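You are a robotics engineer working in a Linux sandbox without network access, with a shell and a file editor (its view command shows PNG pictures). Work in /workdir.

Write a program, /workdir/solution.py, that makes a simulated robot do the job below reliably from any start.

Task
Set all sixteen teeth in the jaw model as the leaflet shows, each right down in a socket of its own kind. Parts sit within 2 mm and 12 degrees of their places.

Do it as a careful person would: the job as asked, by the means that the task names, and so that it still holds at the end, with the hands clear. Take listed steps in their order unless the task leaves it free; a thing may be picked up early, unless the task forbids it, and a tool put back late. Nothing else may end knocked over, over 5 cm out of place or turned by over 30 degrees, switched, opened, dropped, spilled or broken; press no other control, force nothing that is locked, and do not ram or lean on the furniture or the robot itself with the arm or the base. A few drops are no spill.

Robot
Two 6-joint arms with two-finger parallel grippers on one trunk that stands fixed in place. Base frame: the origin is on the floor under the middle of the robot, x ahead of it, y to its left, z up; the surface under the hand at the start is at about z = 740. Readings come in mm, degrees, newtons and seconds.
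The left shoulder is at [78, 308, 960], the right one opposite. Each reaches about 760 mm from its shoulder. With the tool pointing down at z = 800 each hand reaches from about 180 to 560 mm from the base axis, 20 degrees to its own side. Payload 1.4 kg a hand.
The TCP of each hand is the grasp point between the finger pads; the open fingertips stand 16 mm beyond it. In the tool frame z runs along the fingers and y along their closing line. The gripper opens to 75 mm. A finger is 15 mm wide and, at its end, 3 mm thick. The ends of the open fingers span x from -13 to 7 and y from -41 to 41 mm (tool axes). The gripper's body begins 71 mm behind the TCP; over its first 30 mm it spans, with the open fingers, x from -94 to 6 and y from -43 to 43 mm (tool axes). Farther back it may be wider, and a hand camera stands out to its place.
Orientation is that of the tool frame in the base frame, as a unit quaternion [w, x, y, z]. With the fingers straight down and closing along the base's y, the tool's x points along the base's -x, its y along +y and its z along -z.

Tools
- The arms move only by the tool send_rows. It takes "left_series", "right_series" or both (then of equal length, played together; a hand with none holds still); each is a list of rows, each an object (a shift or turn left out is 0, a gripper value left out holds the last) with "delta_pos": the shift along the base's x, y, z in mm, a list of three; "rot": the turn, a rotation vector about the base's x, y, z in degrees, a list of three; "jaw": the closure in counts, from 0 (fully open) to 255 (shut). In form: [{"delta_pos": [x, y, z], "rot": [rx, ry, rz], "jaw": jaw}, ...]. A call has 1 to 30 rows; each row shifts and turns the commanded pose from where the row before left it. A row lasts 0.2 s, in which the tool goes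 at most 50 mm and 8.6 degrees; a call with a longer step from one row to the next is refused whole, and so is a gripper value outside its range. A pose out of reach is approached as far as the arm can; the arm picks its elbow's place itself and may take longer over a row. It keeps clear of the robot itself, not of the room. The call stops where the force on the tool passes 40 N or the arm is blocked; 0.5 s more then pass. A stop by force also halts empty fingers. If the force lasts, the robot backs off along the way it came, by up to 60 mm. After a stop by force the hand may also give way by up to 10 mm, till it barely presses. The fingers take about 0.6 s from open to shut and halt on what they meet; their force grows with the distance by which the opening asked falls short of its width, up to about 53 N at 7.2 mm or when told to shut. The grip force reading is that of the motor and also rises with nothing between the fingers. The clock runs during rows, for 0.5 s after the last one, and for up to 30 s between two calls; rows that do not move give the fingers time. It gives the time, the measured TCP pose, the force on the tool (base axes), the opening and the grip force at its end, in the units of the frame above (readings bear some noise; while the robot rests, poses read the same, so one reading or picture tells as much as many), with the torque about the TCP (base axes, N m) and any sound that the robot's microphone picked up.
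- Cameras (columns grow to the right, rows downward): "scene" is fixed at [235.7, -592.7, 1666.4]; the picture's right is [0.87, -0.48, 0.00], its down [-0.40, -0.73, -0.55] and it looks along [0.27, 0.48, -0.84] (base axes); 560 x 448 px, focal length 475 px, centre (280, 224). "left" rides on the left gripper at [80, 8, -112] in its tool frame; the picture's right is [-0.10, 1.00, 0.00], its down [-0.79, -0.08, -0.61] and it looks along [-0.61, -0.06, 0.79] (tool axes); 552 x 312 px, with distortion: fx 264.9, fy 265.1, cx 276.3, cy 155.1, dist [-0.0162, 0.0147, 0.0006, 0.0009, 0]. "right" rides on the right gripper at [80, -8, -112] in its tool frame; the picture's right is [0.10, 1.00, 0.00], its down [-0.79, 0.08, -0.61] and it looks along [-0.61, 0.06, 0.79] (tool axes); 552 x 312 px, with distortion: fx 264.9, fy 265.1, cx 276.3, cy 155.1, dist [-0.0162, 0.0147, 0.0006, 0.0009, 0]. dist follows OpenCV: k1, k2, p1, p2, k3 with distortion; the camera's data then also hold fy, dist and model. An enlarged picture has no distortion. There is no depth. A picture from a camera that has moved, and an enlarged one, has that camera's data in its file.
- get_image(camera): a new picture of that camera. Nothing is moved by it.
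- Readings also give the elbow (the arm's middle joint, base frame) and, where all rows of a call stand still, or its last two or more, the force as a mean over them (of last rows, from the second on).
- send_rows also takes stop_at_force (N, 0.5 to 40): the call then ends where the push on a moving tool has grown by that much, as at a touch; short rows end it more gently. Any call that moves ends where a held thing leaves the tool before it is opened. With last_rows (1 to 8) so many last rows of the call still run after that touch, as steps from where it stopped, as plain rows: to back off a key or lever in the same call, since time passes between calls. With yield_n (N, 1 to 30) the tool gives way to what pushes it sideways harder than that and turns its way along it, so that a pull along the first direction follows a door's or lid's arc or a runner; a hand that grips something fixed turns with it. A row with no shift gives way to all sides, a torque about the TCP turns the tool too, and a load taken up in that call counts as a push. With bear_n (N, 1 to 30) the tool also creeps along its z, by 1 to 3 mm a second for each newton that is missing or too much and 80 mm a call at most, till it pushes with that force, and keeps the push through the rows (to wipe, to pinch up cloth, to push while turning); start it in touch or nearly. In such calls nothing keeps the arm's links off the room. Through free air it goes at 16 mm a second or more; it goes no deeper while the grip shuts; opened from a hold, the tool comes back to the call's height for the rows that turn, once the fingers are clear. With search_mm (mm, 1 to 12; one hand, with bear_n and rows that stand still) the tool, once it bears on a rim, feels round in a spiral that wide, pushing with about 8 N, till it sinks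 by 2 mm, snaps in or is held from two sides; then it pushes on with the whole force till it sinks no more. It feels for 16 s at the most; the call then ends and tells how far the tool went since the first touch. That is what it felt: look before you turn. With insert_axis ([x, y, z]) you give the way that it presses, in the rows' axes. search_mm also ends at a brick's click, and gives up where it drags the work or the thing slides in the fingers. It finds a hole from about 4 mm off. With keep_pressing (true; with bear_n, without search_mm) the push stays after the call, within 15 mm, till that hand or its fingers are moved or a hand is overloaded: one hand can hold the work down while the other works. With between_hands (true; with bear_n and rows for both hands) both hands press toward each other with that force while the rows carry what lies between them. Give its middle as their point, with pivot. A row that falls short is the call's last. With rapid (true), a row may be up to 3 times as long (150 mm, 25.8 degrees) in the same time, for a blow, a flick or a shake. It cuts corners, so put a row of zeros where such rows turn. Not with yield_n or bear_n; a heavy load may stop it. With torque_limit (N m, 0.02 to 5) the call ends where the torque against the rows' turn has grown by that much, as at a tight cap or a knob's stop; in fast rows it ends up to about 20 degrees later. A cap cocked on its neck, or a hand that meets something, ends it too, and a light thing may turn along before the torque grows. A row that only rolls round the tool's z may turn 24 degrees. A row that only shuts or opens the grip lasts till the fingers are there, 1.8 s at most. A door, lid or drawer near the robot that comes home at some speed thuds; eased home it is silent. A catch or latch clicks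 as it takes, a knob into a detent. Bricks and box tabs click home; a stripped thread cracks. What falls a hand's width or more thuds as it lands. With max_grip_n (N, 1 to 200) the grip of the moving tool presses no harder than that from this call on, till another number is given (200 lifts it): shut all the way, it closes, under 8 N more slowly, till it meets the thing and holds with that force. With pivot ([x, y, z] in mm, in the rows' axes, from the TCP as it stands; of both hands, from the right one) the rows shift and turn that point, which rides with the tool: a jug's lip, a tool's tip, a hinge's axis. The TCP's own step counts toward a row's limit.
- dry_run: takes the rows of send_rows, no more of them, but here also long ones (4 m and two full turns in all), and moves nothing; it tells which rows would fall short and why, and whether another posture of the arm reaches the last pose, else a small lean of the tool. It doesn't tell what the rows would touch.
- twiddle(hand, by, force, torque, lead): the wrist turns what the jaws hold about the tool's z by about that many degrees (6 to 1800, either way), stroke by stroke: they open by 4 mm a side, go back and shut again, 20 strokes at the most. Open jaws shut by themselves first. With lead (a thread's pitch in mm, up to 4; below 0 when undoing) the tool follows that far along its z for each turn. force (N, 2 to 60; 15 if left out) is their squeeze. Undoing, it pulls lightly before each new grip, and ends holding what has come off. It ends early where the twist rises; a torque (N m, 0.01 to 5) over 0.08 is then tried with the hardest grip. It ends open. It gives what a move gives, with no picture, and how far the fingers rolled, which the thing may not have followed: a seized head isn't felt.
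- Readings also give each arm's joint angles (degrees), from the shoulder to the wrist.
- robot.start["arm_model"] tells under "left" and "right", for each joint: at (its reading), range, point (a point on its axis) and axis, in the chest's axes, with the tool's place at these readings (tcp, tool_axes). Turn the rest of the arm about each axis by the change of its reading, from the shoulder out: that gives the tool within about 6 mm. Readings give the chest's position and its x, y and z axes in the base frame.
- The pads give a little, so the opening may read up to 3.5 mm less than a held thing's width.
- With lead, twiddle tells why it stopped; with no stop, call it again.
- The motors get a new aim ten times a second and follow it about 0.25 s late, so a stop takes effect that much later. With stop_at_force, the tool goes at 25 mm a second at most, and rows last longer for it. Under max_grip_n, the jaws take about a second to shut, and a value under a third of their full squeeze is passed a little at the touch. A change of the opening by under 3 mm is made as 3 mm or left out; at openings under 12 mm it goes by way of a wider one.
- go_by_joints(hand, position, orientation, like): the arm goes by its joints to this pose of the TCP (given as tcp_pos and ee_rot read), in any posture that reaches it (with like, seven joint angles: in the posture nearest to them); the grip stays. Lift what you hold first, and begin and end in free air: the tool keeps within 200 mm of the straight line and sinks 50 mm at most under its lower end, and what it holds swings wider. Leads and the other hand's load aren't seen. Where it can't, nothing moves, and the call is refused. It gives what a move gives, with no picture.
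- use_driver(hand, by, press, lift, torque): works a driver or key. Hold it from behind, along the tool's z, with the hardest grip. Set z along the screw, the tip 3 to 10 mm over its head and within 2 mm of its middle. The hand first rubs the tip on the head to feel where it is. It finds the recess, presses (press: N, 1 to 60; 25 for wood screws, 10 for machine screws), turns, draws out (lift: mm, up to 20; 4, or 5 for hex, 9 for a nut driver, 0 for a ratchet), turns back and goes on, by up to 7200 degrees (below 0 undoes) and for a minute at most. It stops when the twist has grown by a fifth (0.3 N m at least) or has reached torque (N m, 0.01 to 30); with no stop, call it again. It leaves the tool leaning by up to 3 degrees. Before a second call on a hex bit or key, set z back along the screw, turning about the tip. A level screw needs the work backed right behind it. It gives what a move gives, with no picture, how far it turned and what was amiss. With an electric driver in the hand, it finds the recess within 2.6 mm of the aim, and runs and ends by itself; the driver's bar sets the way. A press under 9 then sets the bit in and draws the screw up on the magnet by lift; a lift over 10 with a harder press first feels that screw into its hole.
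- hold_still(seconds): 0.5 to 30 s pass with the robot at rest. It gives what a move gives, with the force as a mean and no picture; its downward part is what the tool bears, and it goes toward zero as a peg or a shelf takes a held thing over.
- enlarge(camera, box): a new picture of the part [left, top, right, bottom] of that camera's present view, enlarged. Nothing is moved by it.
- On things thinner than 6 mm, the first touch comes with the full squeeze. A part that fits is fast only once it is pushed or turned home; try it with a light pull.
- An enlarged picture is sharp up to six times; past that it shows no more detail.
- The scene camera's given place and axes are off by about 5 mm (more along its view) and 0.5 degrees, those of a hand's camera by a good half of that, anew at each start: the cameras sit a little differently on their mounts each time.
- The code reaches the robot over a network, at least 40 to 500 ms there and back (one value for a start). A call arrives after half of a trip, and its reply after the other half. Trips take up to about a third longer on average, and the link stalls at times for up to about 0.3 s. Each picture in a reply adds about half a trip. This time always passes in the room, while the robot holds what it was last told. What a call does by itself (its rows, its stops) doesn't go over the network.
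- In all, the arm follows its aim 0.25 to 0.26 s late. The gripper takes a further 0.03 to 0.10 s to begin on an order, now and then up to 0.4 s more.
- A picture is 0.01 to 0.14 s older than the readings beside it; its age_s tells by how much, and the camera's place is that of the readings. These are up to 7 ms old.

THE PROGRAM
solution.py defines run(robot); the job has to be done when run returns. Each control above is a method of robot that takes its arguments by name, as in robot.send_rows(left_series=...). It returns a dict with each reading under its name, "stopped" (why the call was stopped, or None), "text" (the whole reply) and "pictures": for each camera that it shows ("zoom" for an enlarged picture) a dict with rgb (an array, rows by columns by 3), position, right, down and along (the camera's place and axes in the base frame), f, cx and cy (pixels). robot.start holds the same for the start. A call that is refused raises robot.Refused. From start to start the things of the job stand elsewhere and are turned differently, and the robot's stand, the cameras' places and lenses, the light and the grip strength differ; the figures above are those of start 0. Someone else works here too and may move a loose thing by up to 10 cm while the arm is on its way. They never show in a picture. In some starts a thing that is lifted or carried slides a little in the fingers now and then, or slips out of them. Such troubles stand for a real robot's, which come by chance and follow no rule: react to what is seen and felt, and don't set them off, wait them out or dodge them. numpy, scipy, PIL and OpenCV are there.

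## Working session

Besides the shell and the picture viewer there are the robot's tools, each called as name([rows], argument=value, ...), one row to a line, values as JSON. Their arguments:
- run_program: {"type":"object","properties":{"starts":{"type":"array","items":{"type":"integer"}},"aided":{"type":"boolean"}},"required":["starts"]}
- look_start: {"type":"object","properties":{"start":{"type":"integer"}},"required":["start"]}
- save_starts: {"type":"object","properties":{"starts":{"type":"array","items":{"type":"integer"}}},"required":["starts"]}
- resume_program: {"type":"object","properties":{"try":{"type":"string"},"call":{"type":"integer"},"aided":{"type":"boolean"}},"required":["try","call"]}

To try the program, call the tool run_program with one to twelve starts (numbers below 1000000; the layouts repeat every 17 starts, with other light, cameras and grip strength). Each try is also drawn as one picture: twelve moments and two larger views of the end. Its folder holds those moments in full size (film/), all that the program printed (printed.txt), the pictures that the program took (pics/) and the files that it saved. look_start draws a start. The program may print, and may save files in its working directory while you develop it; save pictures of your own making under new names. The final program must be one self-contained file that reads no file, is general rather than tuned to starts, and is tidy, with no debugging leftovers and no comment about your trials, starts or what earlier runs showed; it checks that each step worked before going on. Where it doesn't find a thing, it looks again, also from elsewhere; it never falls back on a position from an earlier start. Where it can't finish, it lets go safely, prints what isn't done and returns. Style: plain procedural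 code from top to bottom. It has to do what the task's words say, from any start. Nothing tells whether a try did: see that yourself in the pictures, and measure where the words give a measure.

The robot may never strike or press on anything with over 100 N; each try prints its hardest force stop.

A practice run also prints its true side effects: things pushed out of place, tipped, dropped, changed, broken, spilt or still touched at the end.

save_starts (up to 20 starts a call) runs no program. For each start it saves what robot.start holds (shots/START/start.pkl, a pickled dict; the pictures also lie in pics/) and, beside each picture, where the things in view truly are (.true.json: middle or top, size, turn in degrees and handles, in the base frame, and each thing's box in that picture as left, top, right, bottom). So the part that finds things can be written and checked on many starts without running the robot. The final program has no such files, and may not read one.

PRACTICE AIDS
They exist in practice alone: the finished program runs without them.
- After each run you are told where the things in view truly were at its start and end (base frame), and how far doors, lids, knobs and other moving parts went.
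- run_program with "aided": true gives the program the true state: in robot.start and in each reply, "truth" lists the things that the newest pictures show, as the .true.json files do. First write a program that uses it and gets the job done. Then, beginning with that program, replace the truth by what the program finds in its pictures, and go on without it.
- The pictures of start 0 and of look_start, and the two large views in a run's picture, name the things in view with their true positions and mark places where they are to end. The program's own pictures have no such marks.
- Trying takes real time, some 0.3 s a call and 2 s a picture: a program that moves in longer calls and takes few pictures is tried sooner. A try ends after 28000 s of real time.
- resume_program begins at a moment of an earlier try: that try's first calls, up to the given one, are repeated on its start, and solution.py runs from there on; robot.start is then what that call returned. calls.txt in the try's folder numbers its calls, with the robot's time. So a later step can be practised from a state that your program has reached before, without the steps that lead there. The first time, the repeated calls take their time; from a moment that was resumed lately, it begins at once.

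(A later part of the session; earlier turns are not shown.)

```bash
cd /workdir && cat src/c_plan.py src/d_move.py
```

```text
# ---------------------------------------------------------------- room to move

def hand_points(hand, gap):
    """Points on the underside of fingers, gripper and camera, each with the clearance it needs."""
    points = []
    for z in np.linspace(16, -52, 18):
        back, thick = (np.interp(-z, -FINGER[:, 0], FINGER[:, k]) for k in (1, 2))
        points += [(x, side * (gap / 2 + y), z, 1.5) for x in np.linspace(back, 7, 4) for y in (0, thick / 2, thick) for side in (1, -1)]
    for y in np.linspace(-1, 1, 9):
        points += [(x, y * (gap / 2 + 33), -55, 4) for x in np.linspace(-94, 8, 8)]
        points += [(x, y * half, z, 4) for x in (-94, 8) for half, z in ((gap / 2 + 33, -68), (45, -88))]
    camera = np.array([83, 8 * SIDE[hand], -112])
    for way in itertools.product((-1, 0, 1), repeat=3):
        if any(way):
            points.append((*(camera + 16 * np.array(way) / np.linalg.norm(way)), 5))
    points += [(x, x * camera[1] / 83, -110, 4) for x in (10, 30, 50)]
    return np.array(points)


def swept_points(hand):
    points = hand_points(hand, max(W.gap[hand], 40))
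    if W.held and W.held.hand == hand:
        points = np.vstack([points, np.pad(carry(thing('tooth'), root_points(W.held.kind)), ((0, 0), (0, 1)))])
    return points


def height_map(but=None):
    """The height of whatever stands on the table, in cells of 1 mm from x = 0, y = -900."""
    blocks = []

    def block(frame, x0, x1, y0, y1, top):
        blocks.append((top, carry(frame, [(x0, y0, 0), (x1, y0, 0), (x1, y1, 0), (x0, y1, 0)])))

    jaw = thing('jaw')
    block(jaw, -40, 220, -132, 132, BASE_Z)
    for distance, height in ((250, 60), (270, 160), (305, 280)):   # the leaflet leans back behind the jaw
        block(jaw, distance, 600, -900, 900, TABLE_Z + height)
    for side in (1, -1):
        block(jaw, 186, 236, side * 88, side * 128, GUM_Z + 30)
        block(jaw, 145, 600, side * 485, side * 900, TABLE_Z + 280)   # the bench beyond the work counts as taken
    for tray in TRAYS:
        block(thing(tray), -TRAY_HALF[0] - 2, TRAY_HALF[0] + 2, -TRAY_HALF[1] - 2, TRAY_HALF[1] + 2, TRAY_Z)
    for hole in W.holes:
        frame = seat(hole)
        if hole.body == 'jaw':
            a, b = np.add(MOUTH[hole.kind], 9)
            block(frame, -a, a, -b, b, GUM_Z)
        if hole.full and hole is not but:
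            for (_, a0, b0), (z, a1, b1) in zip(CROWN[hole.kind], CROWN[hole.kind][1:]):
                blocks.append((frame[2, 3] + z, carry(frame, rings([(0, max(a0, a1) + 1, max(b0, b1) + 1)]))))
    if W.loose and W.loose is not but:
        points = carry(thing('tooth'), tooth_points(W.loose.kind))
        blocks.append((points[:, 2].max(), cv2.convexHull(points[:, :2].astype(np.float32))[:, 0]))
    heights = np.full((1100, 1800), TABLE_Z, np.float32)
    for top, corners in sorted(blocks, key=lambda item: item[0]):
        cv2.fillPoly(heights, [np.round(corners[:, 1::-1] + [900, 0]).astype(np.int32)], float(top))
    return heights


def height_at(heights, points):
    return heights[np.clip(points[..., 0] + 0.5, 0, 1099).astype(int), np.clip(points[..., 1] + 900.5, 0, 1799).astype(int)]


def clearance(heights, frames, points):
    """For each tool pose, the least height by which the points clear things, beyond what they need."""
    at = points[:, :3] @ frames[:, :3, :3].transpose(0, 2, 1) + frames[:, None, :3, 3]
    return (at[..., 2] - points[:, 3] - height_at(heights, at)).min(1)


def tightness(room):
    """A cost that is small while there is room, steep once the margin is eaten into, and then infinite."""
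    return np.where(room > -3, np.exp(-np.maximum(room, 0) / 4) - 8 * np.minimum(room, 0), np.inf)


def reach_cost(hand, frames, least=3):
    """The joints' limits hold for the readings and for the true angles alike."""
    read, spare = read_joints(hand, frames, 5)
    angles = abs(np.array([read, joints(hand, frames)[0]]) - [0, 0, 0, 0, 90, 0]).max(0)
    return 1.5 * tightness(np.minimum(spare - least, ([80, 110, 135, 85, 78, 114] - angles).min(-1)))


def pose_cost(hand, frames, rise, heights, gap):
    """The cost of working at each tool pose, coming down to it from rise above."""
    cost = reach_cost(hand, frames) + reach_cost(hand, raised(frames, rise), 2) / 2
    fine = np.isfinite(cost)
    if fine.any():
        points = hand_points(hand, gap)
        tips, rest = (clearance(heights, frames[fine], points[which]) for which in (points[:, 2] > -5, points[:, 2] <= -5))
        cost[fine] += tightness(np.where(tips > 0, rest, np.minimum(tips, rest)))
    return cost


# ---------------------------------------------------------------- choosing grips

HALF_TURN = flat(0, 0, 0, 180)
PAD = np.array([0.5, 0, 11])   # the spot between the pads that takes the crown
# A grip: across the tooth (0) or along the row (1), pitch, roll.
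GRIPS = np.array(list(itertools.product((0, 1), range(-15, 67, 3), (0, -5, 5, -10, 10, -15, 15))))
GRIP_HEIGHT = {WISDOM: (9, 10), MOLAR: (10, 11), PREMOLAR: (11, 12), CANINE: (10.5, 16), INCISOR: (9, 21.5)}
GRIP_COST = 1.5 * GRIPS[:, 0] + ((GRIPS[:, 1] - 15) / 40) ** 2 + 0.3 * abs(GRIPS[:, 2])
# A way to let go: height over the seat, lean, twist.
RELEASES = sorted(((0.12 * lift + 0.4 * lean + 0.15 * abs(twist), lift, lean, twist)
                   for lift in (4, 9, 13, 17) for lean in (0, 7) for twist in (0, -8, 8)))


def grip_poses(kind):
    """The tool's pose in the tooth's frame for every grip."""
    frames = []
    for axis, pitch, roll in GRIPS:
        rotation = pointing(90 * axis, pitch, roll)
        corners = np.array([(x, y * (width(kind, axis) / 2 + 8), 16) for x in (-6, 7) for y in (1, -1)])
        height = max(GRIP_HEIGHT[kind][axis], 2.5 - ((corners - PAD) @ rotation[2]).min())
        frames.append(pose([0, 0, height] - rotation @ PAD, rotation))
    return np.array(frames)


def pick_costs(hand, hole, grips):
    """For every grip on the tooth in this hole: its cost and the tooth's frame to use (it has two like sides)."""
    heights, costs = height_map(hole), np.zeros((2, len(grips)))
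    for k, flip in enumerate((np.eye(4), HALF_TURN)):
        for axis in (0, 1):
            own = GRIPS[:, 0] == axis
            costs[k, own] = pose_cost(hand, seat(hole) @ flip @ grips[own], 38, heights, width(hole.kind, axis) + 10)
    return costs.min(0), np.array([np.eye(4), HALF_TURN])[costs.argmin(0)]


def place_costs(hand, hole, grips, gap, heights):
    """For every grip: the cost of the best way to let go into this hole, and the tooth's pose in the hole's frame."""
    best, frames = np.full(len(grips), np.inf), np.tile(np.eye(4), (len(grips), 1, 1))
    across = abs(grips[:, 1, 1]) > abs(grips[:, 0, 1])
    for (base, lift, lean, twist), flip, axis in itertools.product(RELEASES, (0, 180), (0, 1)):
        todo = np.nonzero((best > base) & (across != axis))[0]
        if len(todo):
            tooth = flat(0, 0, 0, flip + twist) @ nudge([0, 0, 0, lean * axis, -lean * (1 - axis), 0]) @ pose((0, 0, lift))
            cost = base + pose_cost(hand, seat(hole) @ tooth @ grips[todo], 34 - lift, heights, gap[todo].max() + 6)
            better = cost < best[todo]
            best[todo[better]], frames[todo[better]] = cost[better], tooth
    return best, frames


def holes_of(kind, in_jaw, full):
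    return [hole for hole in W.holes if hole.kind == kind and (hole.body == 'jaw') == in_jaw and hole.full == full]


def best_move(kind, sources, targets):
    """The next move from a source to a target, such that the others still find one each. A loose tooth is the first source."""
    grips, heights = grip_poses(kind), height_map(W.loose)
    gap = np.array([width(kind, axis) for axis in GRIPS[:, 0]])
    table, moves = np.full((len(sources), len(targets)), 999.0), {}
    for hand in SIDE:
        picks = [pick_costs(hand, hole, grips) for hole in sources]
        some = np.nonzero(np.isfinite([cost for cost, _ in picks]).any(0))[0]
        for j, target in enumerate(targets):
            placing = place_costs(hand, target, grips[some], gap[some], heights)[0]
            for i, (picking, flips) in enumerate(picks):
                total = picking[some] + placing + GRIP_COST[some]
                if len(some) and total.min() < table[i, j]:
                    k = some[total.argmin()]
                    table[i, j] = total.min()
                    moves[i, j] = SimpleNamespace(hand=hand, source=sources[i], target=target, grip=flips[k] @ grips[k],
                                                  opening=gap[k] + 10, width=gap[k], cost=total.min())
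    pairs = [pair for pair in zip(*linear_sum_assignment(table)) if pair in moves and (pair[0] == 0 or not W.loose)]
    return min((moves[pair] for pair in pairs), key=lambda move: move.cost - 10 * move.target.frame[0, 3], default=None)


# Turns of the tool in the room for gripping a loose tooth anyhow, and for laying one down.
ATTITUDES = np.array(list(itertools.product(range(0, 360, 15), range(-30, 51, 10), (0, -15, 15, -30, 30))))
TURNS = np.array([pointing(*attitude) for attitude in ATTITUDES])


def laying_costs(hand, kind, tooth):
    """Tool poses that put a tooth, held so, on a free spot of the table, and their costs. Its root should face the arm."""
    heights, shoulder = height_map(W.loose), np.array([60, SIDE[hand] * 300, TABLE_Z])
    spots = np.array([(x, SIDE[hand] * y, TABLE_Z) for x in (325, 350) for y in range(0, 261, 20)])
    reach = np.linalg.norm(spots - shoulder, axis=1)
    room = cv2.distanceTransform((heights <= TABLE_Z).astype(np.uint8), cv2.DIST_L2, 3)
    beyond = height_at(room, spots + 50 * (spots - shoulder) / reach[:, None])
    spot = spots[np.argmin(3 * np.maximum(85 - beyond, 0) + abs(reach - 330) + abs(spots[:, 1]) / 4)]
    frames = np.array([pose(spot - rotation @ tooth[:3, 3], rotation) for rotation in TURNS[ATTITUDES[:, 2] == 0]])
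    points = np.vstack([hand_points(hand, 40)[:24], np.pad(carry(tooth, tooth_points(kind)), ((0, 0), (0, 1)))])
    frames[:, 2, 3] += 3 - clearance(np.full_like(heights, TABLE_Z), frames, points)
    axes = frames[:, :3, :3] @ tooth[:3, 2]
    askew = np.arccos(np.clip(axes @ (spot - shoulder) / np.linalg.norm(spot - shoulder), -1, 1))
    return frames, pose_cost(hand, frames, 60, heights, 50) + 4 * askew + 20 * (axes[:, 2] - 0.15) ** 2


def fetching_move(loose, brush):
    """A grip on a loose tooth that is good enough to lay it down better. The fingers may come so many mm closer to walls."""
    frame, heights, moves = seat(loose), cv2.erode(height_map(loose), np.ones((2 * brush + 1,) * 2)), []
    points = carry(frame, tooth_points(loose.kind))
    lengthwise = (TURNS[:, :, 1] @ frame[:3, 2]) ** 2
    middles = frame[:3, 3] + np.outer(10 - 10 * lengthwise ** 2, frame[:3, 2])
    spans = np.einsum('kpi,ki->kp', points - middles[:, None], TURNS[:, :, 1])
    middles += TURNS[:, :, 1] * ((spans.max(1) + spans.min(1)) / 2)[:, None]
    openings = np.minimum(4 * np.ceil((np.ptp(spans, axis=1) + 8 + abs(ATTITUDES[:, 2]) / 4) / 4), 75)
    base = 12 * lengthwise * (1 - lengthwise) + 3 * lengthwise + abs(ATTITUDES[:, 2]) / 8
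    for hand, lift, opening in itertools.product(SIDE, (0, 3), np.unique(openings)):
        own = np.nonzero(openings == opening)[0]
        frames = np.array([pose(middles[k] + [0, 0, lift] - TURNS[k] @ PAD, TURNS[k]) for k in own])
        costs = base[own] + lift / 3 + pose_cost(hand, frames, 45, heights, opening)
        moves += [SimpleNamespace(hand=hand, source=loose, target=None, grip=inverse(frame) @ goal, opening=opening, width=None, cost=cost)
                  for goal, cost in zip(frames, costs) if np.isfinite(cost)]
    moves = sorted(moves, key=lambda move: move.cost)[:30]
    return min(moves, key=lambda move: move.cost + laying_costs(move.hand, loose.kind, inverse(move.grip))[1].min() / 2, default=None)


def plan(kind):
    """What to move next: a loose tooth first, and by way of a tray or the table where no grip leads to a socket."""
    waiting, sockets, spare = holes_of(kind, False, True), holes_of(kind, True, False), holes_of(kind, False, False)
    if W.loose:
        return (best_move(kind, [W.loose] + waiting, sockets) or best_move(kind, [W.loose], spare)
                or fetching_move(W.loose, 0) or fetching_move(W.loose, 3))
    return waiting and (best_move(kind, waiting, sockets) or best_move(kind, waiting, spare))

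# ---------------------------------------------------------------- moving

class Trouble(Exception):
    """A step has not worked."""


def note(reply):
    for hand in SIDE:
        w, *rest = reply[hand + '_ee_rot']
        W.read[hand] = pose(reply[hand + '_tcp_pos'], Rotation.from_quat([*rest, w]).as_matrix())
        q = joints(hand, W.read[hand])[0]
        W.play[hand] = np.clip(W.play[hand] + (q - W.q.get(hand, q)) / 2, -PLAY, PLAY)
        W.q[hand] = q
        W.gap[hand] = reply[hand + '_finger_gap']
    return reply


def tool(hand):
    """Where the tool truly is."""
    return true_tool(hand, W.q[hand] - W.play[hand], W.x)


def apart(a, b):
    """How far apart two poses are; a millimetre of height counts as 0.4 and a degree as 0.7."""
    return np.hypot(np.linalg.norm((a - b)[:3, 3] * [1, 1, 0.4]), 0.7 * np.linalg.norm(turn_of(a[:3, :3] @ b[:3, :3].T)))


def follow(hand, frames, pace=40):
    """Command these poses one after the other. False if the arm was stopped."""
    rows = []
    for frame in frames:
        shift, spin = frame[:3, 3] - W.command[hand][:3, 3], turn_of(frame[:3, :3] @ W.command[hand][:3, :3].T)
        count = int(max(np.linalg.norm(shift) / pace, np.linalg.norm(spin) / 7)) + 1
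        rows += [{'delta_pos': (shift / count).tolist(), 'rot': (spin / count).tolist()}] * count
        W.command[hand] = frame
    for first in range(0, len(rows), 30):
        reply = note(W.robot.send_rows(**{hand + '_series': rows[first:first + 30]}))
        stopped = reply['stopped'] or 'out of reach' in reply['text']
        dropped = W.held and W.held.hand == hand and (W.gap[hand] < 7 or 'left the tool' in reply['text'])
        if stopped or dropped:
            W.command[hand] = W.read[hand]
        if dropped:
            W.held, W.astray = None, tool(hand)[:3, 3]
            raise Trouble('the tooth slipped from the fingers')
        if stopped:
            return False
    return True


def steer(hand, *goals, pace=12):
    """Move the tool straight to each goal, with a lead for what the soft joints have lately lagged."""
    W.lag[hand] += 0.55 * (np.clip(joints(hand, W.command[hand])[0] - W.q[hand], -2, 2) - W.lag[hand])
    way = [read_joints(hand, within_reach(hand, goal))[0] + W.lag[hand] for goal in goals]
    return follow(hand, [forward(hand, np.clip(q, *LIMITS)) for q in way], pace)


def settle(hand, goal, within=1.0, tries=4):
    """Steer to the goal until the soft joints have truly got there."""
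    for _ in range(tries):
        if apart(tool(hand), goal) < within:
            break
        if not steer(hand, goal):
            raise Trouble('the hand met something')


def within_reach(hand, goal):
    """The goal, drawn back toward the shoulder as far as the arm needs."""
    for _ in range(5):
        missing = 2 - read_joints(hand, goal)[1]
        way = np.array([60, SIDE[hand] * 300]) - goal[:2, 3]
        goal = pose((*(max(missing, 0) * way / np.linalg.norm(way)), 0)) @ goal
    return goal


def route(hand, start, end):
    """A way through joint space from start to end, lifted at the shoulder as far as needed to clear everything."""
    heights, points = np.maximum(cv2.dilate(height_map(), np.ones((13, 13))), GUM_Z + 25), swept_points(hand)
    options = []
    for lift in (0, 4, 8, 12, 17, 23, 30):
        corners = [start, end]
        corners[1:1] = [q + [0, -lift, 0, np.clip(84 - q[3], 0, lift), 0, 0] for q in corners]
        legs = [np.linspace(a, b, int(np.max(abs(b - a) / [3, 3, 3, 5, 5, 5])) + 2)[1:] for a, b in zip(corners, corners[1:])]
        room = clearance(heights, np.array([true_tool(hand, q, W.x) for q in np.linspace(corners[1], corners[2], 40)]), points).min()
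        options.append((room, np.vstack(legs if lift else legs[1:2])))
        if room > 15:
            break
    return max(options, key=lambda option: option[0])[1]


def travel(hand, goal=None, q=None):
    """Swing through free air to a pose of the tool, or to these joint readings."""
    if hand != W.active:
        other, W.active = W.active, hand
        if other:
            park(other)
    end = read_joints(hand, within_reach(hand, goal))[0] if q is None else q
    way, W.lag[hand] = route(hand, joints(hand, W.command[hand])[0], end), np.zeros(6)
    if not follow(hand, [forward(hand, np.clip(q, *LIMITS)) for q in way]):
        raise Trouble('the arm was stopped on its way')


def park(hand):
    end = joints(hand, pose((170, SIDE[hand] * 500, 1010), pointing(SIDE[hand] * 60, 0)))[0]
    follow(hand, [forward(hand, q) for q in route(hand, joints(hand, W.command[hand])[0], end)])


def set_gap(hand, gap):
    note(W.robot.send_rows(**{hand + '_series': [{'jaw': int(round(255 * (1 - min(gap, 75) / 75)))}]}))


def let_go(hand, rise):
    """Open the fingers a little and draw them up."""
    set_gap(hand, W.gap[hand] + 7)
    W.held = None
    steer(hand, raised(tool(hand), rise), pace=8)


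# ---------------------------------------------------------------- looking

WIDE, CLOSE = (0, 0, 552, 312), (104, 0, 448, 195)


def take(camera, box=None):
    if box is None:
        return develop(camera, W.robot.get_image(camera=camera)['pictures'][camera], 0)
    return develop(camera, W.robot.enlarge(camera=camera, box=list(box))['pictures']['zoom'], W.gap.get(camera, 0))


def view_pose(hand, point, distance, pitch=0, swing=0):
    """A tool pose whose camera has the point just above the fingertips in its picture."""
    radial = np.degrees(np.arctan2(point[1] - SIDE[hand] * 300, point[0] - 60))
    frames, costs = [], []
    for yaw, lean, further in itertools.product((0, -20, 20), range(-15, 60, 5), (0, -40, 40)):
        rotation = pointing(radial + swing + yaw, lean)
        camera = point - (distance + further) * rotation @ [-0.39, 0, 0.92]
        frames.append(pose(camera - rotation @ W.mount[hand][:3, 3], rotation))
        costs.append(abs(yaw) / 10 + abs(lean - pitch) / 5 + abs(further) / 20)
    frames = np.array(frames)
    costs = costs + reach_cost(hand, frames, 10) + 999 * (clearance(height_map(), frames, hand_points(hand, 75)) < 40)
    return frames[costs.argmin()] if costs.min() < 999 else None


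def look_at(hand, point, distance, pitch=0, swing=0):
    goal = view_pose(hand, np.asarray(point, float), distance, pitch, swing)
    if goal is None:
        raise Trouble('no view of the place')
    travel(hand, goal)
    return take(hand, WIDE)


def scene_parts(shot, body):
    """All that a shot may show of a body, with the fingers and what they hold."""
    holding = W.held and W.held.hand == shot.camera
    return body_parts(body) + hand_parts(shot) + (cover(tooth_parts('held', W.held.kind)) if holding else [])


def refresh(shot, body, tries=20):
    """Correct the belief by what the shot shows of a body. False if the two do not match."""
    result = best_fit(shot, scene_parts(shot, body), 0.65, tries)
    matches = result.share >= (0.35 if body == W.checked else 0.5)   # just after a check from afar, a dim view will do
    if matches:
        accept(result)
    return matches


def track(hand, body, box):
    shot = take(hand, box)
    if not refresh(shot, body):
        W.unsure = body
        raise Trouble('the ' + body + ' does not look as expected')
    return shot
```

```bash
cd /workdir && head -c 29000 src/e_job.py
```

```text
# ---------------------------------------------------------------- finding the things

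def begin(robot):
    start = robot.start
    vars(W).clear()
    W.robot, W.read, W.gap, W.q, W.last_q, W.random = robot, {}, {}, {}, {}, np.random.default_rng(0)
    W.play, W.lag = ({hand: np.zeros(6) for hand in SIDE} for _ in range(2))
    note(start)
    W.command, W.tooth = dict(W.read), np.eye(4)
    W.active = W.held = W.loose = W.astray = W.unsure = W.checked = None
    W.found, W.measured = set(), set()
    W.gains = {camera: grey_gains(picture['rgb']) for camera, picture in start['pictures'].items()}
    W.mount = {hand: inverse(W.read[hand]) @ picture_pose(start['pictures'][hand]) for hand in SIDE}
    W.x, W.cov = np.zeros(_ends[-1]), np.diag(np.square(np.concatenate(list(SPREAD.values()))))
    W.holes = [SimpleNamespace(body='jaw', kind=kind, frame=flat(x, side * y, 0, side * yaw), full=False)
               for side in (1, -1) for kind, x, y, yaw in SOCKETS]
    W.holes += [SimpleNamespace(body=tray, kind=WISDOM, frame=flat(x, y, 0, 0), full=True) for tray in TRAYS for x, y in TRAY_HOLES]
    W.x[SLOT['jaw']] = 520, 0, GUM_Z, 0
    for tray in TRAYS:
        W.x[SLOT[tray]] = 520, 0, TRAY_Z, 0


def measure_camera(hand):
    """Find where the hand's camera sits, from the fingertips in its picture."""
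    shot = take(hand, (138, 50, 414, 206))
    result = fit(shot, hand_parts(shot, 'finger'), None, (12, 9, 6, 4, 3, 2, 1.5))
    if result.share > 0.75:
        accept(result)
    return result.share > 0.75


def name_teeth(shot, tray):
    """How well each kind of crown matches each hole of a tray."""
    scores = []
    for hole in W.holes:
        if hole.body == tray:
            row = []
            for kind in ORDER:
                lines = outlines(shot, [hole_part(hole, kind, True)] + hand_parts(shot), W.x)
                offsets = np.concatenate([find_edges(shot, line, 3) / line.scale for line in lines] + [[np.nan] * 5])
                row.append(np.nan_to_num(np.exp(-offsets ** 2 / 2)).mean())
            scores.append(row)
    return np.array(scores)


def middle_of(body):
    return carry(thing(body), (80 * (body == 'jaw'), 0, 0))


def nearer_hand(point):
    return 'left' if point[1] > thing('jaw')[1, 3] / 2 else 'right'


def study(hand, body, distance, pitch):
    """Look at a body from afar and fix its place. The shot, or None if the picture does not match."""
    shot = look_at(hand, middle_of(body), distance, pitch)
    if hand not in W.measured and measure_camera(hand):
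        W.measured.add(hand)
    result = lock_on(shot, body, (body_parts(body) if body == 'jaw' else [rim_part(body)]) + hand_parts(shot))
    if result.share > 0.7:
        accept(result)
        return shot
    return None


def find(body, shots, span, yaws):
    """Find a body in these pictures, else in new ones from both hands, and confirm it from close by."""
    middle = W.x[SLOT[body]]
    others = [(middle_of(other), 190 if 'jaw' in (body, other) else 130) for other in W.found - {body}]
    for pitch in (10, 25, None):
        W.x[SLOT[body]] = middle
        believe(body, likeliest(shots, W.x, body, span, yaws, others)[SLOT[body]], SPREAD[body])
        hand = nearer_hand(middle_of(body))
        shot = view_pose(hand, middle_of(body), 350) is not None and study(hand, body, 350, 0)
        if shot:
            W.found.add(body)
            return shot
        if pitch:
            shots = [look_at(hand, (480, SIDE[hand] * y, TRAY_Z), 420, pitch) for hand in SIDE for y in (100, 350)]
    raise Trouble('the ' + body + ' is not to be found')


def find_again(hand, body):
    """Find the jaw or a tray that has been moved."""
    drift(hand + ' joints', 0.5 ** 2)
    drift(hand + ' stretch', 4 ** 2)
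    shot = look_at(hand, middle_of(body), 420, 10)
    find(body, [shot], 150, W.x[SLOT[body]][3] + np.arange(-45, 46, 3))


def measure_stretch(hand):
    """Watch the jaw while the elbow straightens, to learn how the arm's error changes."""
    x, y, _ = middle_of('jaw') - [60, SIDE[hand] * 300, 0]
    for elbow in ELBOWS[1:]:
        shoulder = 73 - 0.46 * elbow
        travel(hand, q=np.array([-SIDE[hand] * np.degrees(np.arctan2(y, x)), shoulder, elbow, 165 - shoulder - elbow, 90, 0]))
        refresh(take(hand, WIDE), 'jaw')


def survey():
    """Find the jaw and the trays, and tell the teeth apart."""
    shots = [develop('scene', W.robot.start['pictures']['scene'], 0)]
    for hand in SIDE:
        park(hand)
    shots.append(take('scene'))
    find('jaw', shots, 330, np.arange(-45, 46, 3))
    scores = []
    for tray in TRAYS:
        shot = find(tray, shots, 600, np.arange(-180, 0, 4))
        views = [shot, study(shot.camera, tray, 300, 25)]
        scores.append(sum(name_teeth(view, tray) for view in views if view))
        for distance, pitch in ((380, 0), (300, 35)):
            study(shot.camera, 'jaw', distance, pitch)
        measure_stretch(shot.camera)
    kinds = [hole.kind for hole in W.holes if hole.body == 'jaw']
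    choice = linear_sum_assignment(-np.vstack(scores)[:, [ORDER.index(kind) for kind in kinds]])[1]
    for hole, k in zip([hole for hole in W.holes if hole.body != 'jaw'], choice):
        hole.kind = kinds[k]


# ---------------------------------------------------------------- finding a tooth that is astray

PATCH = np.mgrid[-42:43:3, -42:43:3, 0:1][..., 0].transpose(1, 2, 0)   # points across a line of sight


def values_at(shot, image, points):
    """An image's values where the shot shows these points of the room; 0 outside the picture."""
    uv = pixels(shot, carry(inverse(camera_pose(shot, W.x)), points))
    column, row = np.clip(uv + 1, 0, shot.size + 1).astype(int).T
    return cv2.copyMakeBorder(image.astype(np.float32), 1, 1, 1, 1, cv2.BORDER_CONSTANT)[row, column]


def resting_poses(kind):
    """The ways a tooth comes to rest on a level place: on its root, on its crown or on a side."""
    ways = [(yaw, tilt, 0) for tilt in (0, 180) for yaw in range(0, 180, 45)]
    ways += [(yaw, 80, roll) for yaw in range(0, 360, 15) for roll in (0, 90)]
    turns = [turn([0, 0, yaw]) @ turn([0, tilt, 0]) @ turn([0, 0, roll]) for yaw, tilt, roll in ways]
    return np.array([pose((0, 0, -(tooth_points(kind) @ rotation[2]).min()), rotation) for rotation in turns])


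def resting_points(shot, middle, span):
    """Points on the table and on what stands on it, within span of the middle, that the shot may show."""
    heights, points = height_map(), []
    grid = np.mgrid[-span:span:4, -span:span:4, 0:1].reshape(3, -1).T + middle * [1, 1, 0]
    for level in LEVELS:
        near = cv2.dilate((heights == level).astype(np.uint8), np.ones((21, 21)))
        points.append(grid[height_at(near, grid) > 0] + [0, 0, level])
    points = np.vstack(points)
    sight = camera_pose(shot, W.x)[:3, 3] - points
    rays = points + np.linspace(10, 70, 7)[:, None, None] * sight / sight[:, 2:]
    return points[(height_at(heights, rays) < rays[..., 2] + 25).all(0) & (values_at(shot, shot.rgb[..., 1], points) > 0)]


def known_crowns(shot):
    """An image that is 1 where the shot shows a tooth that stands in a hole."""
    image = np.zeros(shot.size[::-1], np.float32)
    for hole in W.holes:
        seen = carry(in_camera(shot, hole.body, W.x) @ hole.frame, crown_points(hole.kind))
        if hole.full and seen[:, 2].min() > 15:
            cv2.fillConvexPoly(image, cv2.convexHull(np.round(pixels(shot, seen)).astype(np.int32)), 1)
    return image


def silhouette(kind, frame):
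    """A tooth at this pose as seen along z on the patch: 1 on its crown, 2 on its root."""
    image = np.zeros(PATCH.shape[:2], np.uint8)
    for label, points in [(1, crown_points(kind)), (2, root_points(kind))][::1 if frame[2, 2] > 0 else -1]:
        points = carry(frame, points)
        cells = points[:, 1::-1] / (3 + points[:, 2:] / 90) + len(image) // 2
        cv2.fillConvexPoly(image, cv2.convexHull(np.round(16 * cells).astype(np.int32)), label, shift=4)
    return image


def averaging(masks):
    """A matrix that turns patches into their means over each mask."""
    return (masks / (masks.sum((1, 2), keepdims=True) + 1e-9)).reshape(len(masks), -1).T.astype(np.float32)


def standing_out(patches, masks, noise):
    """For each patch and mask, how cleanly the patch is higher inside the mask than round it; 1 at best."""
    inner = averaging(masks)
    outer = averaging(np.array([cv2.dilate(mask.astype(np.uint8), np.ones((5, 5))) for mask in masks]) - masks)
    variance = patches ** 2 @ (inner + outer) / 2 - (patches @ (inner + outer) / 2) ** 2
    return patches @ (inner - outer) / 2 / np.sqrt(abs(variance) + noise ** 2)


def free_guesses(shot, kind, middle, span):
    """The resting poses near the middle at which the shot most looks like the tooth, each with the root's length."""
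    points, poses, known = resting_points(shot, middle, span), resting_poses(kind), known_crowns(shot)
    sight = points - camera_pose(shot, W.x)[:3, 3]
    bearings = np.degrees(np.arctan2(sight[:, 1], sight[:, 0]))
    slopes = np.round(np.degrees(np.arccos(-sight[:, 2] / np.linalg.norm(sight, axis=1))), -1)
    scores = np.zeros((len(points), len(poses)))
    for slope in np.unique(slopes):
        own, view = slopes == slope, pose((0, 0, 15), turn([0, 180 - slope, 0]))
        labels = np.array([silhouette(kind, inverse(view) @ frame) for frame in poses])
        turns = Rotation.from_euler('z', -bearings[own, None], degrees=True).as_matrix()
        spots = (carry(view, PATCH.reshape(-1, 3)) @ turns + points[own, None]).reshape(-1, 3)
        white, tan, taken = values_at(shot, np.dstack([shot.looks['crown'], shot.looks['tan'], known]), spots).T.reshape(3, own.sum(), -1)
        crown, root = standing_out(white, labels == 1, 10), standing_out(tan, labels == 2, 0.03)
        shown = np.minimum((labels == 2).sum((1, 2)) / 20, 1)
        scores[own] = crown + shown * (root - abs(crown - root) / 2) + 0.3 * (1 - shown) - taken @ averaging(labels == 1)
    guesses = []
    while scores.size and scores.max() > 0.7 and len(guesses) < 5:
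        i, k = np.unravel_index(scores.argmax(), scores.shape)
        guesses.append(flat(*points[i], bearings[i]) @ poses[k])
        scores[np.linalg.norm(points - points[i], axis=1)[:, None] + 20 * np.linalg.norm((poses - poses[k])[:, :3, 2], axis=1) < 30] = 0
    return [(frame @ flat(0, 0, 0, roll), ROOT) for frame in guesses for roll in (0, 90)]


def hole_guesses(shots, middle, span):
    """Poses of a tooth in those empty holes near the middle that show something bright, each with what shows of its root."""
    guesses = []
    for hole in W.holes:
        crown = carry(seat(hole), [(0, 0, 12)])
        bright = [values_at(shot, shot.looks['crown'] - 70 * shot.looks['gum'] + 99 * shot.looks['bare root'], crown) > 70 for shot in shots]
        if not hole.full and all(bright) and np.linalg.norm((crown[0] - middle)[:2]) < span:
            guesses += [(raised(seat(hole), height), height) for height in (0, 8, 16)]
    return guesses


def fit_loose(shots, kind, middle, span):
    """The best guess at a loose tooth near the middle, fitted to the shots in turn; the belief stays as it was."""
    guesses = hole_guesses(shots, middle, span) + [guess for shot in shots for guess in free_guesses(shot, kind, middle, span)]
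    before, best = (W.x, W.cov), SimpleNamespace(share=0)
    others = np.array([carry(seat(hole), (0, 0, 10)) for hole in W.holes if hole.full] + [(0, 0, 0)])
    for frame, root in guesses:
        W.x, W.cov, W.tooth = before[0].copy(), before[1].copy(), frame
        W.loose, shares = SimpleNamespace(body='tooth', kind=kind, frame=np.eye(4), full=True, root=root), []
        believe('tooth', 0, [6, 6, 6, 15, 15, 15] if root == ROOT else [3, 3, 4, 10, 10, 15])
        for shot in shots:
            drift('tooth', 0.7 ** 2)
            result = fit(shot, scene_parts(shot, 'tooth'), None, (8, 5, 3.5, 2.5, 2, 1.5))
            W.x, W.cov = result.x, result.cov
            shares.append(result.share * min(result.count / 35, 1))
        crown, share = carry(thing('tooth'), (0, 0, 10)), np.mean(sorted(shares)[-3:])
        if share > best.share and np.linalg.norm(others - crown, axis=1).min() > 12:
            best = SimpleNamespace(share=share, x=W.x, cov=W.cov, tooth=W.tooth, loose=W.loose, place=thing('tooth')[:3, 3])
    (W.x, W.cov), W.loose = before, None
    return best


def rest_loose():
    """Where crown or root of the loose tooth come close to what is under them, they lie on it."""
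    heights = height_map(W.loose)
    for points in (crown_points(W.loose.kind), root_points(W.loose.kind)[24:]):
        lowest = points[[carry(thing('tooth'), points)[:, 2].argmin()]]
        at = carry(thing('tooth'), lowest)[0]
        if abs(at[2] - height_at(heights, at)) < 7:
            slope = np.array([carry(thing('tooth', W.x + step), lowest)[0, 2] - at[2] for step in np.eye(len(W.x))])
            gain = W.cov @ slope / (slope @ W.cov @ slope + 0.5 ** 2)
            W.x, W.cov = W.x + gain * (height_at(heights, at) - at[2]), W.cov - np.outer(gain, slope @ W.cov)


def view_of(point, distance, pitch=0, swing=0):
    """A shot of the point from whichever hand can take it, fitted to the nearest of jaw and trays; or None."""
    for hand in sorted(SIDE, key=lambda hand: hand != nearer_hand(point)):
        if view_pose(hand, point, distance, pitch, swing) is not None:
            if W.gap[hand] < 70:
                set_gap(hand, 75)
            shot = look_at(hand, point, distance, pitch, swing)
            refresh(shot, min(W.found, key=lambda body: np.linalg.norm(middle_of(body) - point)), 4)
            return shot
    return None


def measure_tooth(kind, place, first):
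    """Look closely from three sides at what may be the tooth. True if it is; it then counts as loose, or as in its hole."""
    shots = [first] + [shot for pitch, swing in ((0, -30), (30, 0), (15, 35)) if (shot := view_of(place, 230, pitch, swing))]
    seen = fit_loose(shots, kind, place, 44)
    if seen.share < 0.5:
        return False
    W.x, W.cov, W.tooth, W.loose, W.astray, W.checked = seen.x, seen.cov, seen.tooth, seen.loose, None, 'tooth'
    for hole in W.holes:
        off = inverse(seat(hole)) @ thing('tooth')
        if hole.kind == kind and not hole.full and np.linalg.norm(off[:3, 3]) < 4 and abs(off[0, 0]) > 0.9 and off[2, 2] > 0.97:
            hole.full = True
            hole.full = hole.body != 'jaw' or is_seated(hole, shots)
            W.loose = None if hole.full else W.loose
            return True
    if W.loose.root == ROOT:
        rest_loose()
    return True


def find_tooth(kind):
    """Search the table for the tooth that is astray, beginning where it was last."""
    last, tried = np.append(W.astray[:2], TRAY_Z), [np.zeros(3)]
    others = [np.array([x, y, TRAY_Z]) for x in (290, 400, 510, 620) for y in np.linspace(-480, 480, 6)]
    others += [carry(thing('jaw'), (x, y, -40)) for x, y in ((60, 0), (150, 0), (130, 130), (130, -130))]
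    for point in [last] + sorted(others, key=lambda point: np.linalg.norm(point - last)):
        shot = view_of(point, 330)
        if shot:
            seen = fit_loose([shot], kind, point, 240)
            if seen.share > 0.5 and sum(np.linalg.norm(tried - seen.place, axis=1) < 25) < 2:
                tried.append(seen.place)
                if measure_tooth(kind, seen.place, shot):
                    return True
    return False


# ---------------------------------------------------------------- checking seats

def looks_seated(shot, hole):
    """Whether the shot shows this socket's crown where it belongs, and nothing of its root."""
    lines = [line for line in outlines(shot, scene_parts(shot, 'jaw'), W.x) if line.part.hole is hole]
    if not lines or lines[0].share < 0.25:
        return False
    neck = rings([np.multiply(CROWN[hole.kind][0], 0.85) + [z, 0, 0] for z in (1.5, 3, 5)])
    return agreement(shot, lines)[0] > 0.35 and values_at(shot, shot.looks['bare root'], carry(seat(hole), neck)).sum() < 3


def is_seated(hole, shots):
    """Judge by these shots and, while they leave a doubt, by closer ones from other sides."""
    more = (view_of(seat(hole)[:3, 3], 200, 20, swing) for swing in (0, -45, 45))
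    return any(shot and looks_seated(shot, hole) for shot in itertools.chain(shots, more))


def check_seat(hole, shots):
    if not is_seated(hole, shots):
        hole.full, W.astray = False, seat(hole)[:3, 3]
    return hole.full


# ---------------------------------------------------------------- picking and placing

def see_held(shot, rolls=(0,)):
    """Find how the tooth sits in the fingers. It may have slid, or be rolled otherwise than was thought."""
    parts, thought, best = tooth_parts('held', W.held.kind) + hand_parts(shot), W.tooth, None
    for roll, slid in [(0, False)] * (len(rolls) == 1) + [(roll, True) for roll in rolls]:
        W.tooth = thought @ flat(0, 0, 0, roll)
        believe('tooth', 0, [3, 1, 3, 4, 7, 4] if slid else [1, 0.7, 1, 2, 2, 1])
        result = best_fit(shot, parts, 0.65, 6) if slid else fit(shot, parts)
        offsets = [find_edges(shot, line, 2) / line.scale for line in result.lines if line.part.look == 'root']
        misfit = abs(np.ptp(carry(thing('tooth', result.x), crown_points(W.held.kind))[:, 1]) - 1.4 - W.gap[shot.camera])
        result.score = np.nan_to_num(np.exp(-np.concatenate(offsets + [[np.nan]]) ** 2 / 0.5)).mean() - 0.15 * (slid + max(misfit - 0.7, 0))
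        if best is None or result.score > best.score:
            best, best.tooth = result, thing('tooth', result.x) if slid else thought
            best.x[SLOT['tooth']] *= not slid
    W.tooth = best.tooth
    accept(best)


def staging(hand, goal, point):
    """A pose near the goal, with room round it, from which the hand's camera has the point well in its picture."""
    back = goal[:3, :3] @ [1, 0, -1] * [1, 1, 0]
    back /= np.linalg.norm(back)
    options = np.array(list(itertools.product(range(0, 150, 15), (-15, 0, 15, 45), (0, 7, 14, 21))))
    frames = np.array([pose(goal[:3, 3] + distance * back + [0, 0, up], turn(tilt * np.cross(back, (0, 0, 1))) @ goal[:3, :3])
                       for distance, up, tilt in options])
    seen = np.array([carry(inverse(frame @ W.mount[hand]), point) for frame in frames])
    room = clearance(cv2.dilate(height_map(), np.ones((17, 17))), frames, swept_points(hand))
    costs = (abs(options) @ [1 / 60, 1 / 15, 1 / 7] + reach_cost(hand, frames, 5) + np.maximum(12 - room, 0)
             + 30 * np.maximum(-0.3 - seen[:, 1] / seen[:, 2], 0))
    return frames[costs.argmin()]


def pick(move):
    hand, hole = move.hand, move.source

    def goal(height):
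        return raised(seat(hole) @ move.grip, height)

    clear = max(44, GUM_Z + 35 - goal(0)[2, 3]) if W.loose else 44
    set_gap(hand, move.opening)
    travel(hand, staging(hand, goal(clear + 11), seat(hole)[:3, 3]))
    track(hand, hole.body, WIDE)
    steer(hand, goal(clear), goal(26))
    track(hand, hole.body, CLOSE)
    settle(hand, goal(24), 1.5)
    hole.full, W.astray = False, seat(hole)[:3, 3]
    steer(hand, goal(1))
    settle(hand, goal(0))
    note(W.robot.send_rows(**{hand + '_series': [{'jaw': 255}]}, max_grip_n=25))
    if W.gap[hand] < 9 or move.width and abs(W.gap[hand] - move.width + 1) > (6 if W.loose else 3):
        raise Trouble('the fingers did not close on the tooth')
    W.tooth, rolls = inverse(tool(hand)) @ seat(hole), (0, 90) if W.loose else (0,)
    W.tooth[1, 3] -= carry(W.tooth, (0, 0, 10))[1] * bool(move.width)
    W.held, W.loose, W.astray = SimpleNamespace(hand=hand, kind=hole.kind, target=move.target), None, None
    believe('tooth', 0, SPREAD['tooth'])
    steer(hand, raised(tool(hand), clear), pace=8)
    if move.target:
        see_held(take(hand, CLOSE), rolls)


def insert(hand, hole, release):
    """Lower the held tooth into the hole until it is at the pose of release, and let go."""
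    lift = np.linalg.norm(release[:3, 3])

    def goal(height, aside=(0, 0)):
        return seat(hole) @ pose((*aside, 0)) @ release @ pose((0, 0, height - lift)) @ inverse(thing('tooth'))

    def left():
        return tool(hand)[2, 3] - goal(lift)[2, 3]

    travel(hand, staging(hand, goal(80), seat(hole)[:3, 3]))
    track(hand, hole.body, WIDE)
    steer(hand, goal(68), goal(40))
    for aside in ((0, 0), (0, 0), (3, 0), (-3, 0), (0, 3), (0, -3)):
        for _ in range(3):
            before = goal(34)[:2, 3] - tool(hand)[:2, 3]
            see_held(track(hand, hole.body, CLOSE))
            correction = np.linalg.norm(goal(34)[:2, 3] - tool(hand)[:2, 3] - before)
            settle(hand, goal(34, aside))
            if correction < 3:
                break
        if steer(hand, goal(33, aside), goal(lift, aside), pace=6) and left() < 11:
            settle(hand, goal(lift), 2, 1)
        if left() < 6:
            hole.full, W.checked = True, None
            let_go(hand, 42)
            return
        steer(hand, goal(40))
    W.held.target = None
    raise Trouble('the tooth does not go in')


def lay_down(hand):
    """Lay the held tooth on the table, to be gripped anew."""
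    frames, costs = laying_costs(hand, W.held.kind, thing('tooth'))
    if np.isinf(costs.min()):
        raise Trouble('there is no place to lay the tooth down')
    goal = frames[costs.argmin()]
    travel(hand, raised(goal, 80))
    steer(hand, raised(goal, 6))
    settle(hand, goal, 2, 2)
    W.astray = carry(goal @ thing('tooth'), (0, 0, 0))
    let_go(hand, 60)


def place():
    """Put the held tooth in its planned hole; failing that in a tray, or on the table."""
    hand, heights = W.held.hand, height_map()
    for hole in [W.held.target] + holes_of(W.held.kind, False, False) if W.held.target else []:
        cost, release = place_costs(hand, hole, inverse(thing('tooth'))[None], np.array([W.gap[hand]]), heights)
        if np.isfinite(cost[0]):
            insert(hand, hole, release[0])
            shot = take(hand, CLOSE)
            if hole.body == 'jaw' and not check_seat(hole, [shot] if refresh(shot, 'jaw') else []):
                raise Trouble('the tooth is not right down in its socket')
            return
    lay_down(hand)


# ---------------------------------------------------------------- the job

def back_off():
    """After trouble: get the hand clear, and look again for what has come into doubt."""
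    hand = W.active
    if W.loose:
        W.astray, W.loose = thing('tooth')[:3, 3], None
    if not W.held:
        set_gap(hand, W.gap[hand] + 10)
    if tool(hand)[2, 3] < GUM_Z + 70:
        steer(hand, raised(tool(hand), GUM_Z + 80 - tool(hand)[2, 3]))
    body, W.unsure = W.unsure, None
    if body in W.found:
        find_again(hand, body)
        W.checked = body


def set_teeth(kind):
    """Fill all sockets of this kind."""
    for _ in range(20):
        if not holes_of(kind, True, False):
            return True
        try:
            if W.held:
                place()
            elif W.astray is not None:
                if not find_tooth(kind):
                    return False
            elif move := plan(kind):
                pick(move)
                place()
            else:
                return False
        except Trouble as trouble:
            print(f'{kind}: {trouble}')
            back_off()
    return not holes_of(kind, True, False)


def inspect_jaw():
    """Look the jaw over from both sides, and set again any tooth that is not right."""
    doubtful = [hole for hole in W.holes if hole.body == 'jaw']
    for side in (1, -1):
        shot = view_of(carry(thing('jaw'), (70, side * 60, 0)), 270, 20)
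        doubtful = [hole for hole in doubtful if not (shot and looks_seated(shot, hole))]
    for hole in doubtful:
        if not check_seat(hole, []) and not set_teeth(hole.kind):
            break


def work():
    survey()
    if all(set_teeth(kind) for kind in ORDER):
        inspect_jaw()


def empty_hands():
    if W.held:
        lay_down(W.held.hand)


def clear_hands():
    if W.active:
        park(W.active)


def run(robot):
    begin(robot)
    for step in (work, empty_hands, clear_hands):
        try:
            step()
        except (Trouble, robot.Refused) as trouble:
            print('Stopped:', trouble)
    missing = [f'{len(holes_of(kind, True, False))} x {kind}' for kind in ORDER if holes_of(kind, True, False)]
    print('Not set: ' + ', '.join(missing) if missing else 'All sixteen teeth are set.')
```

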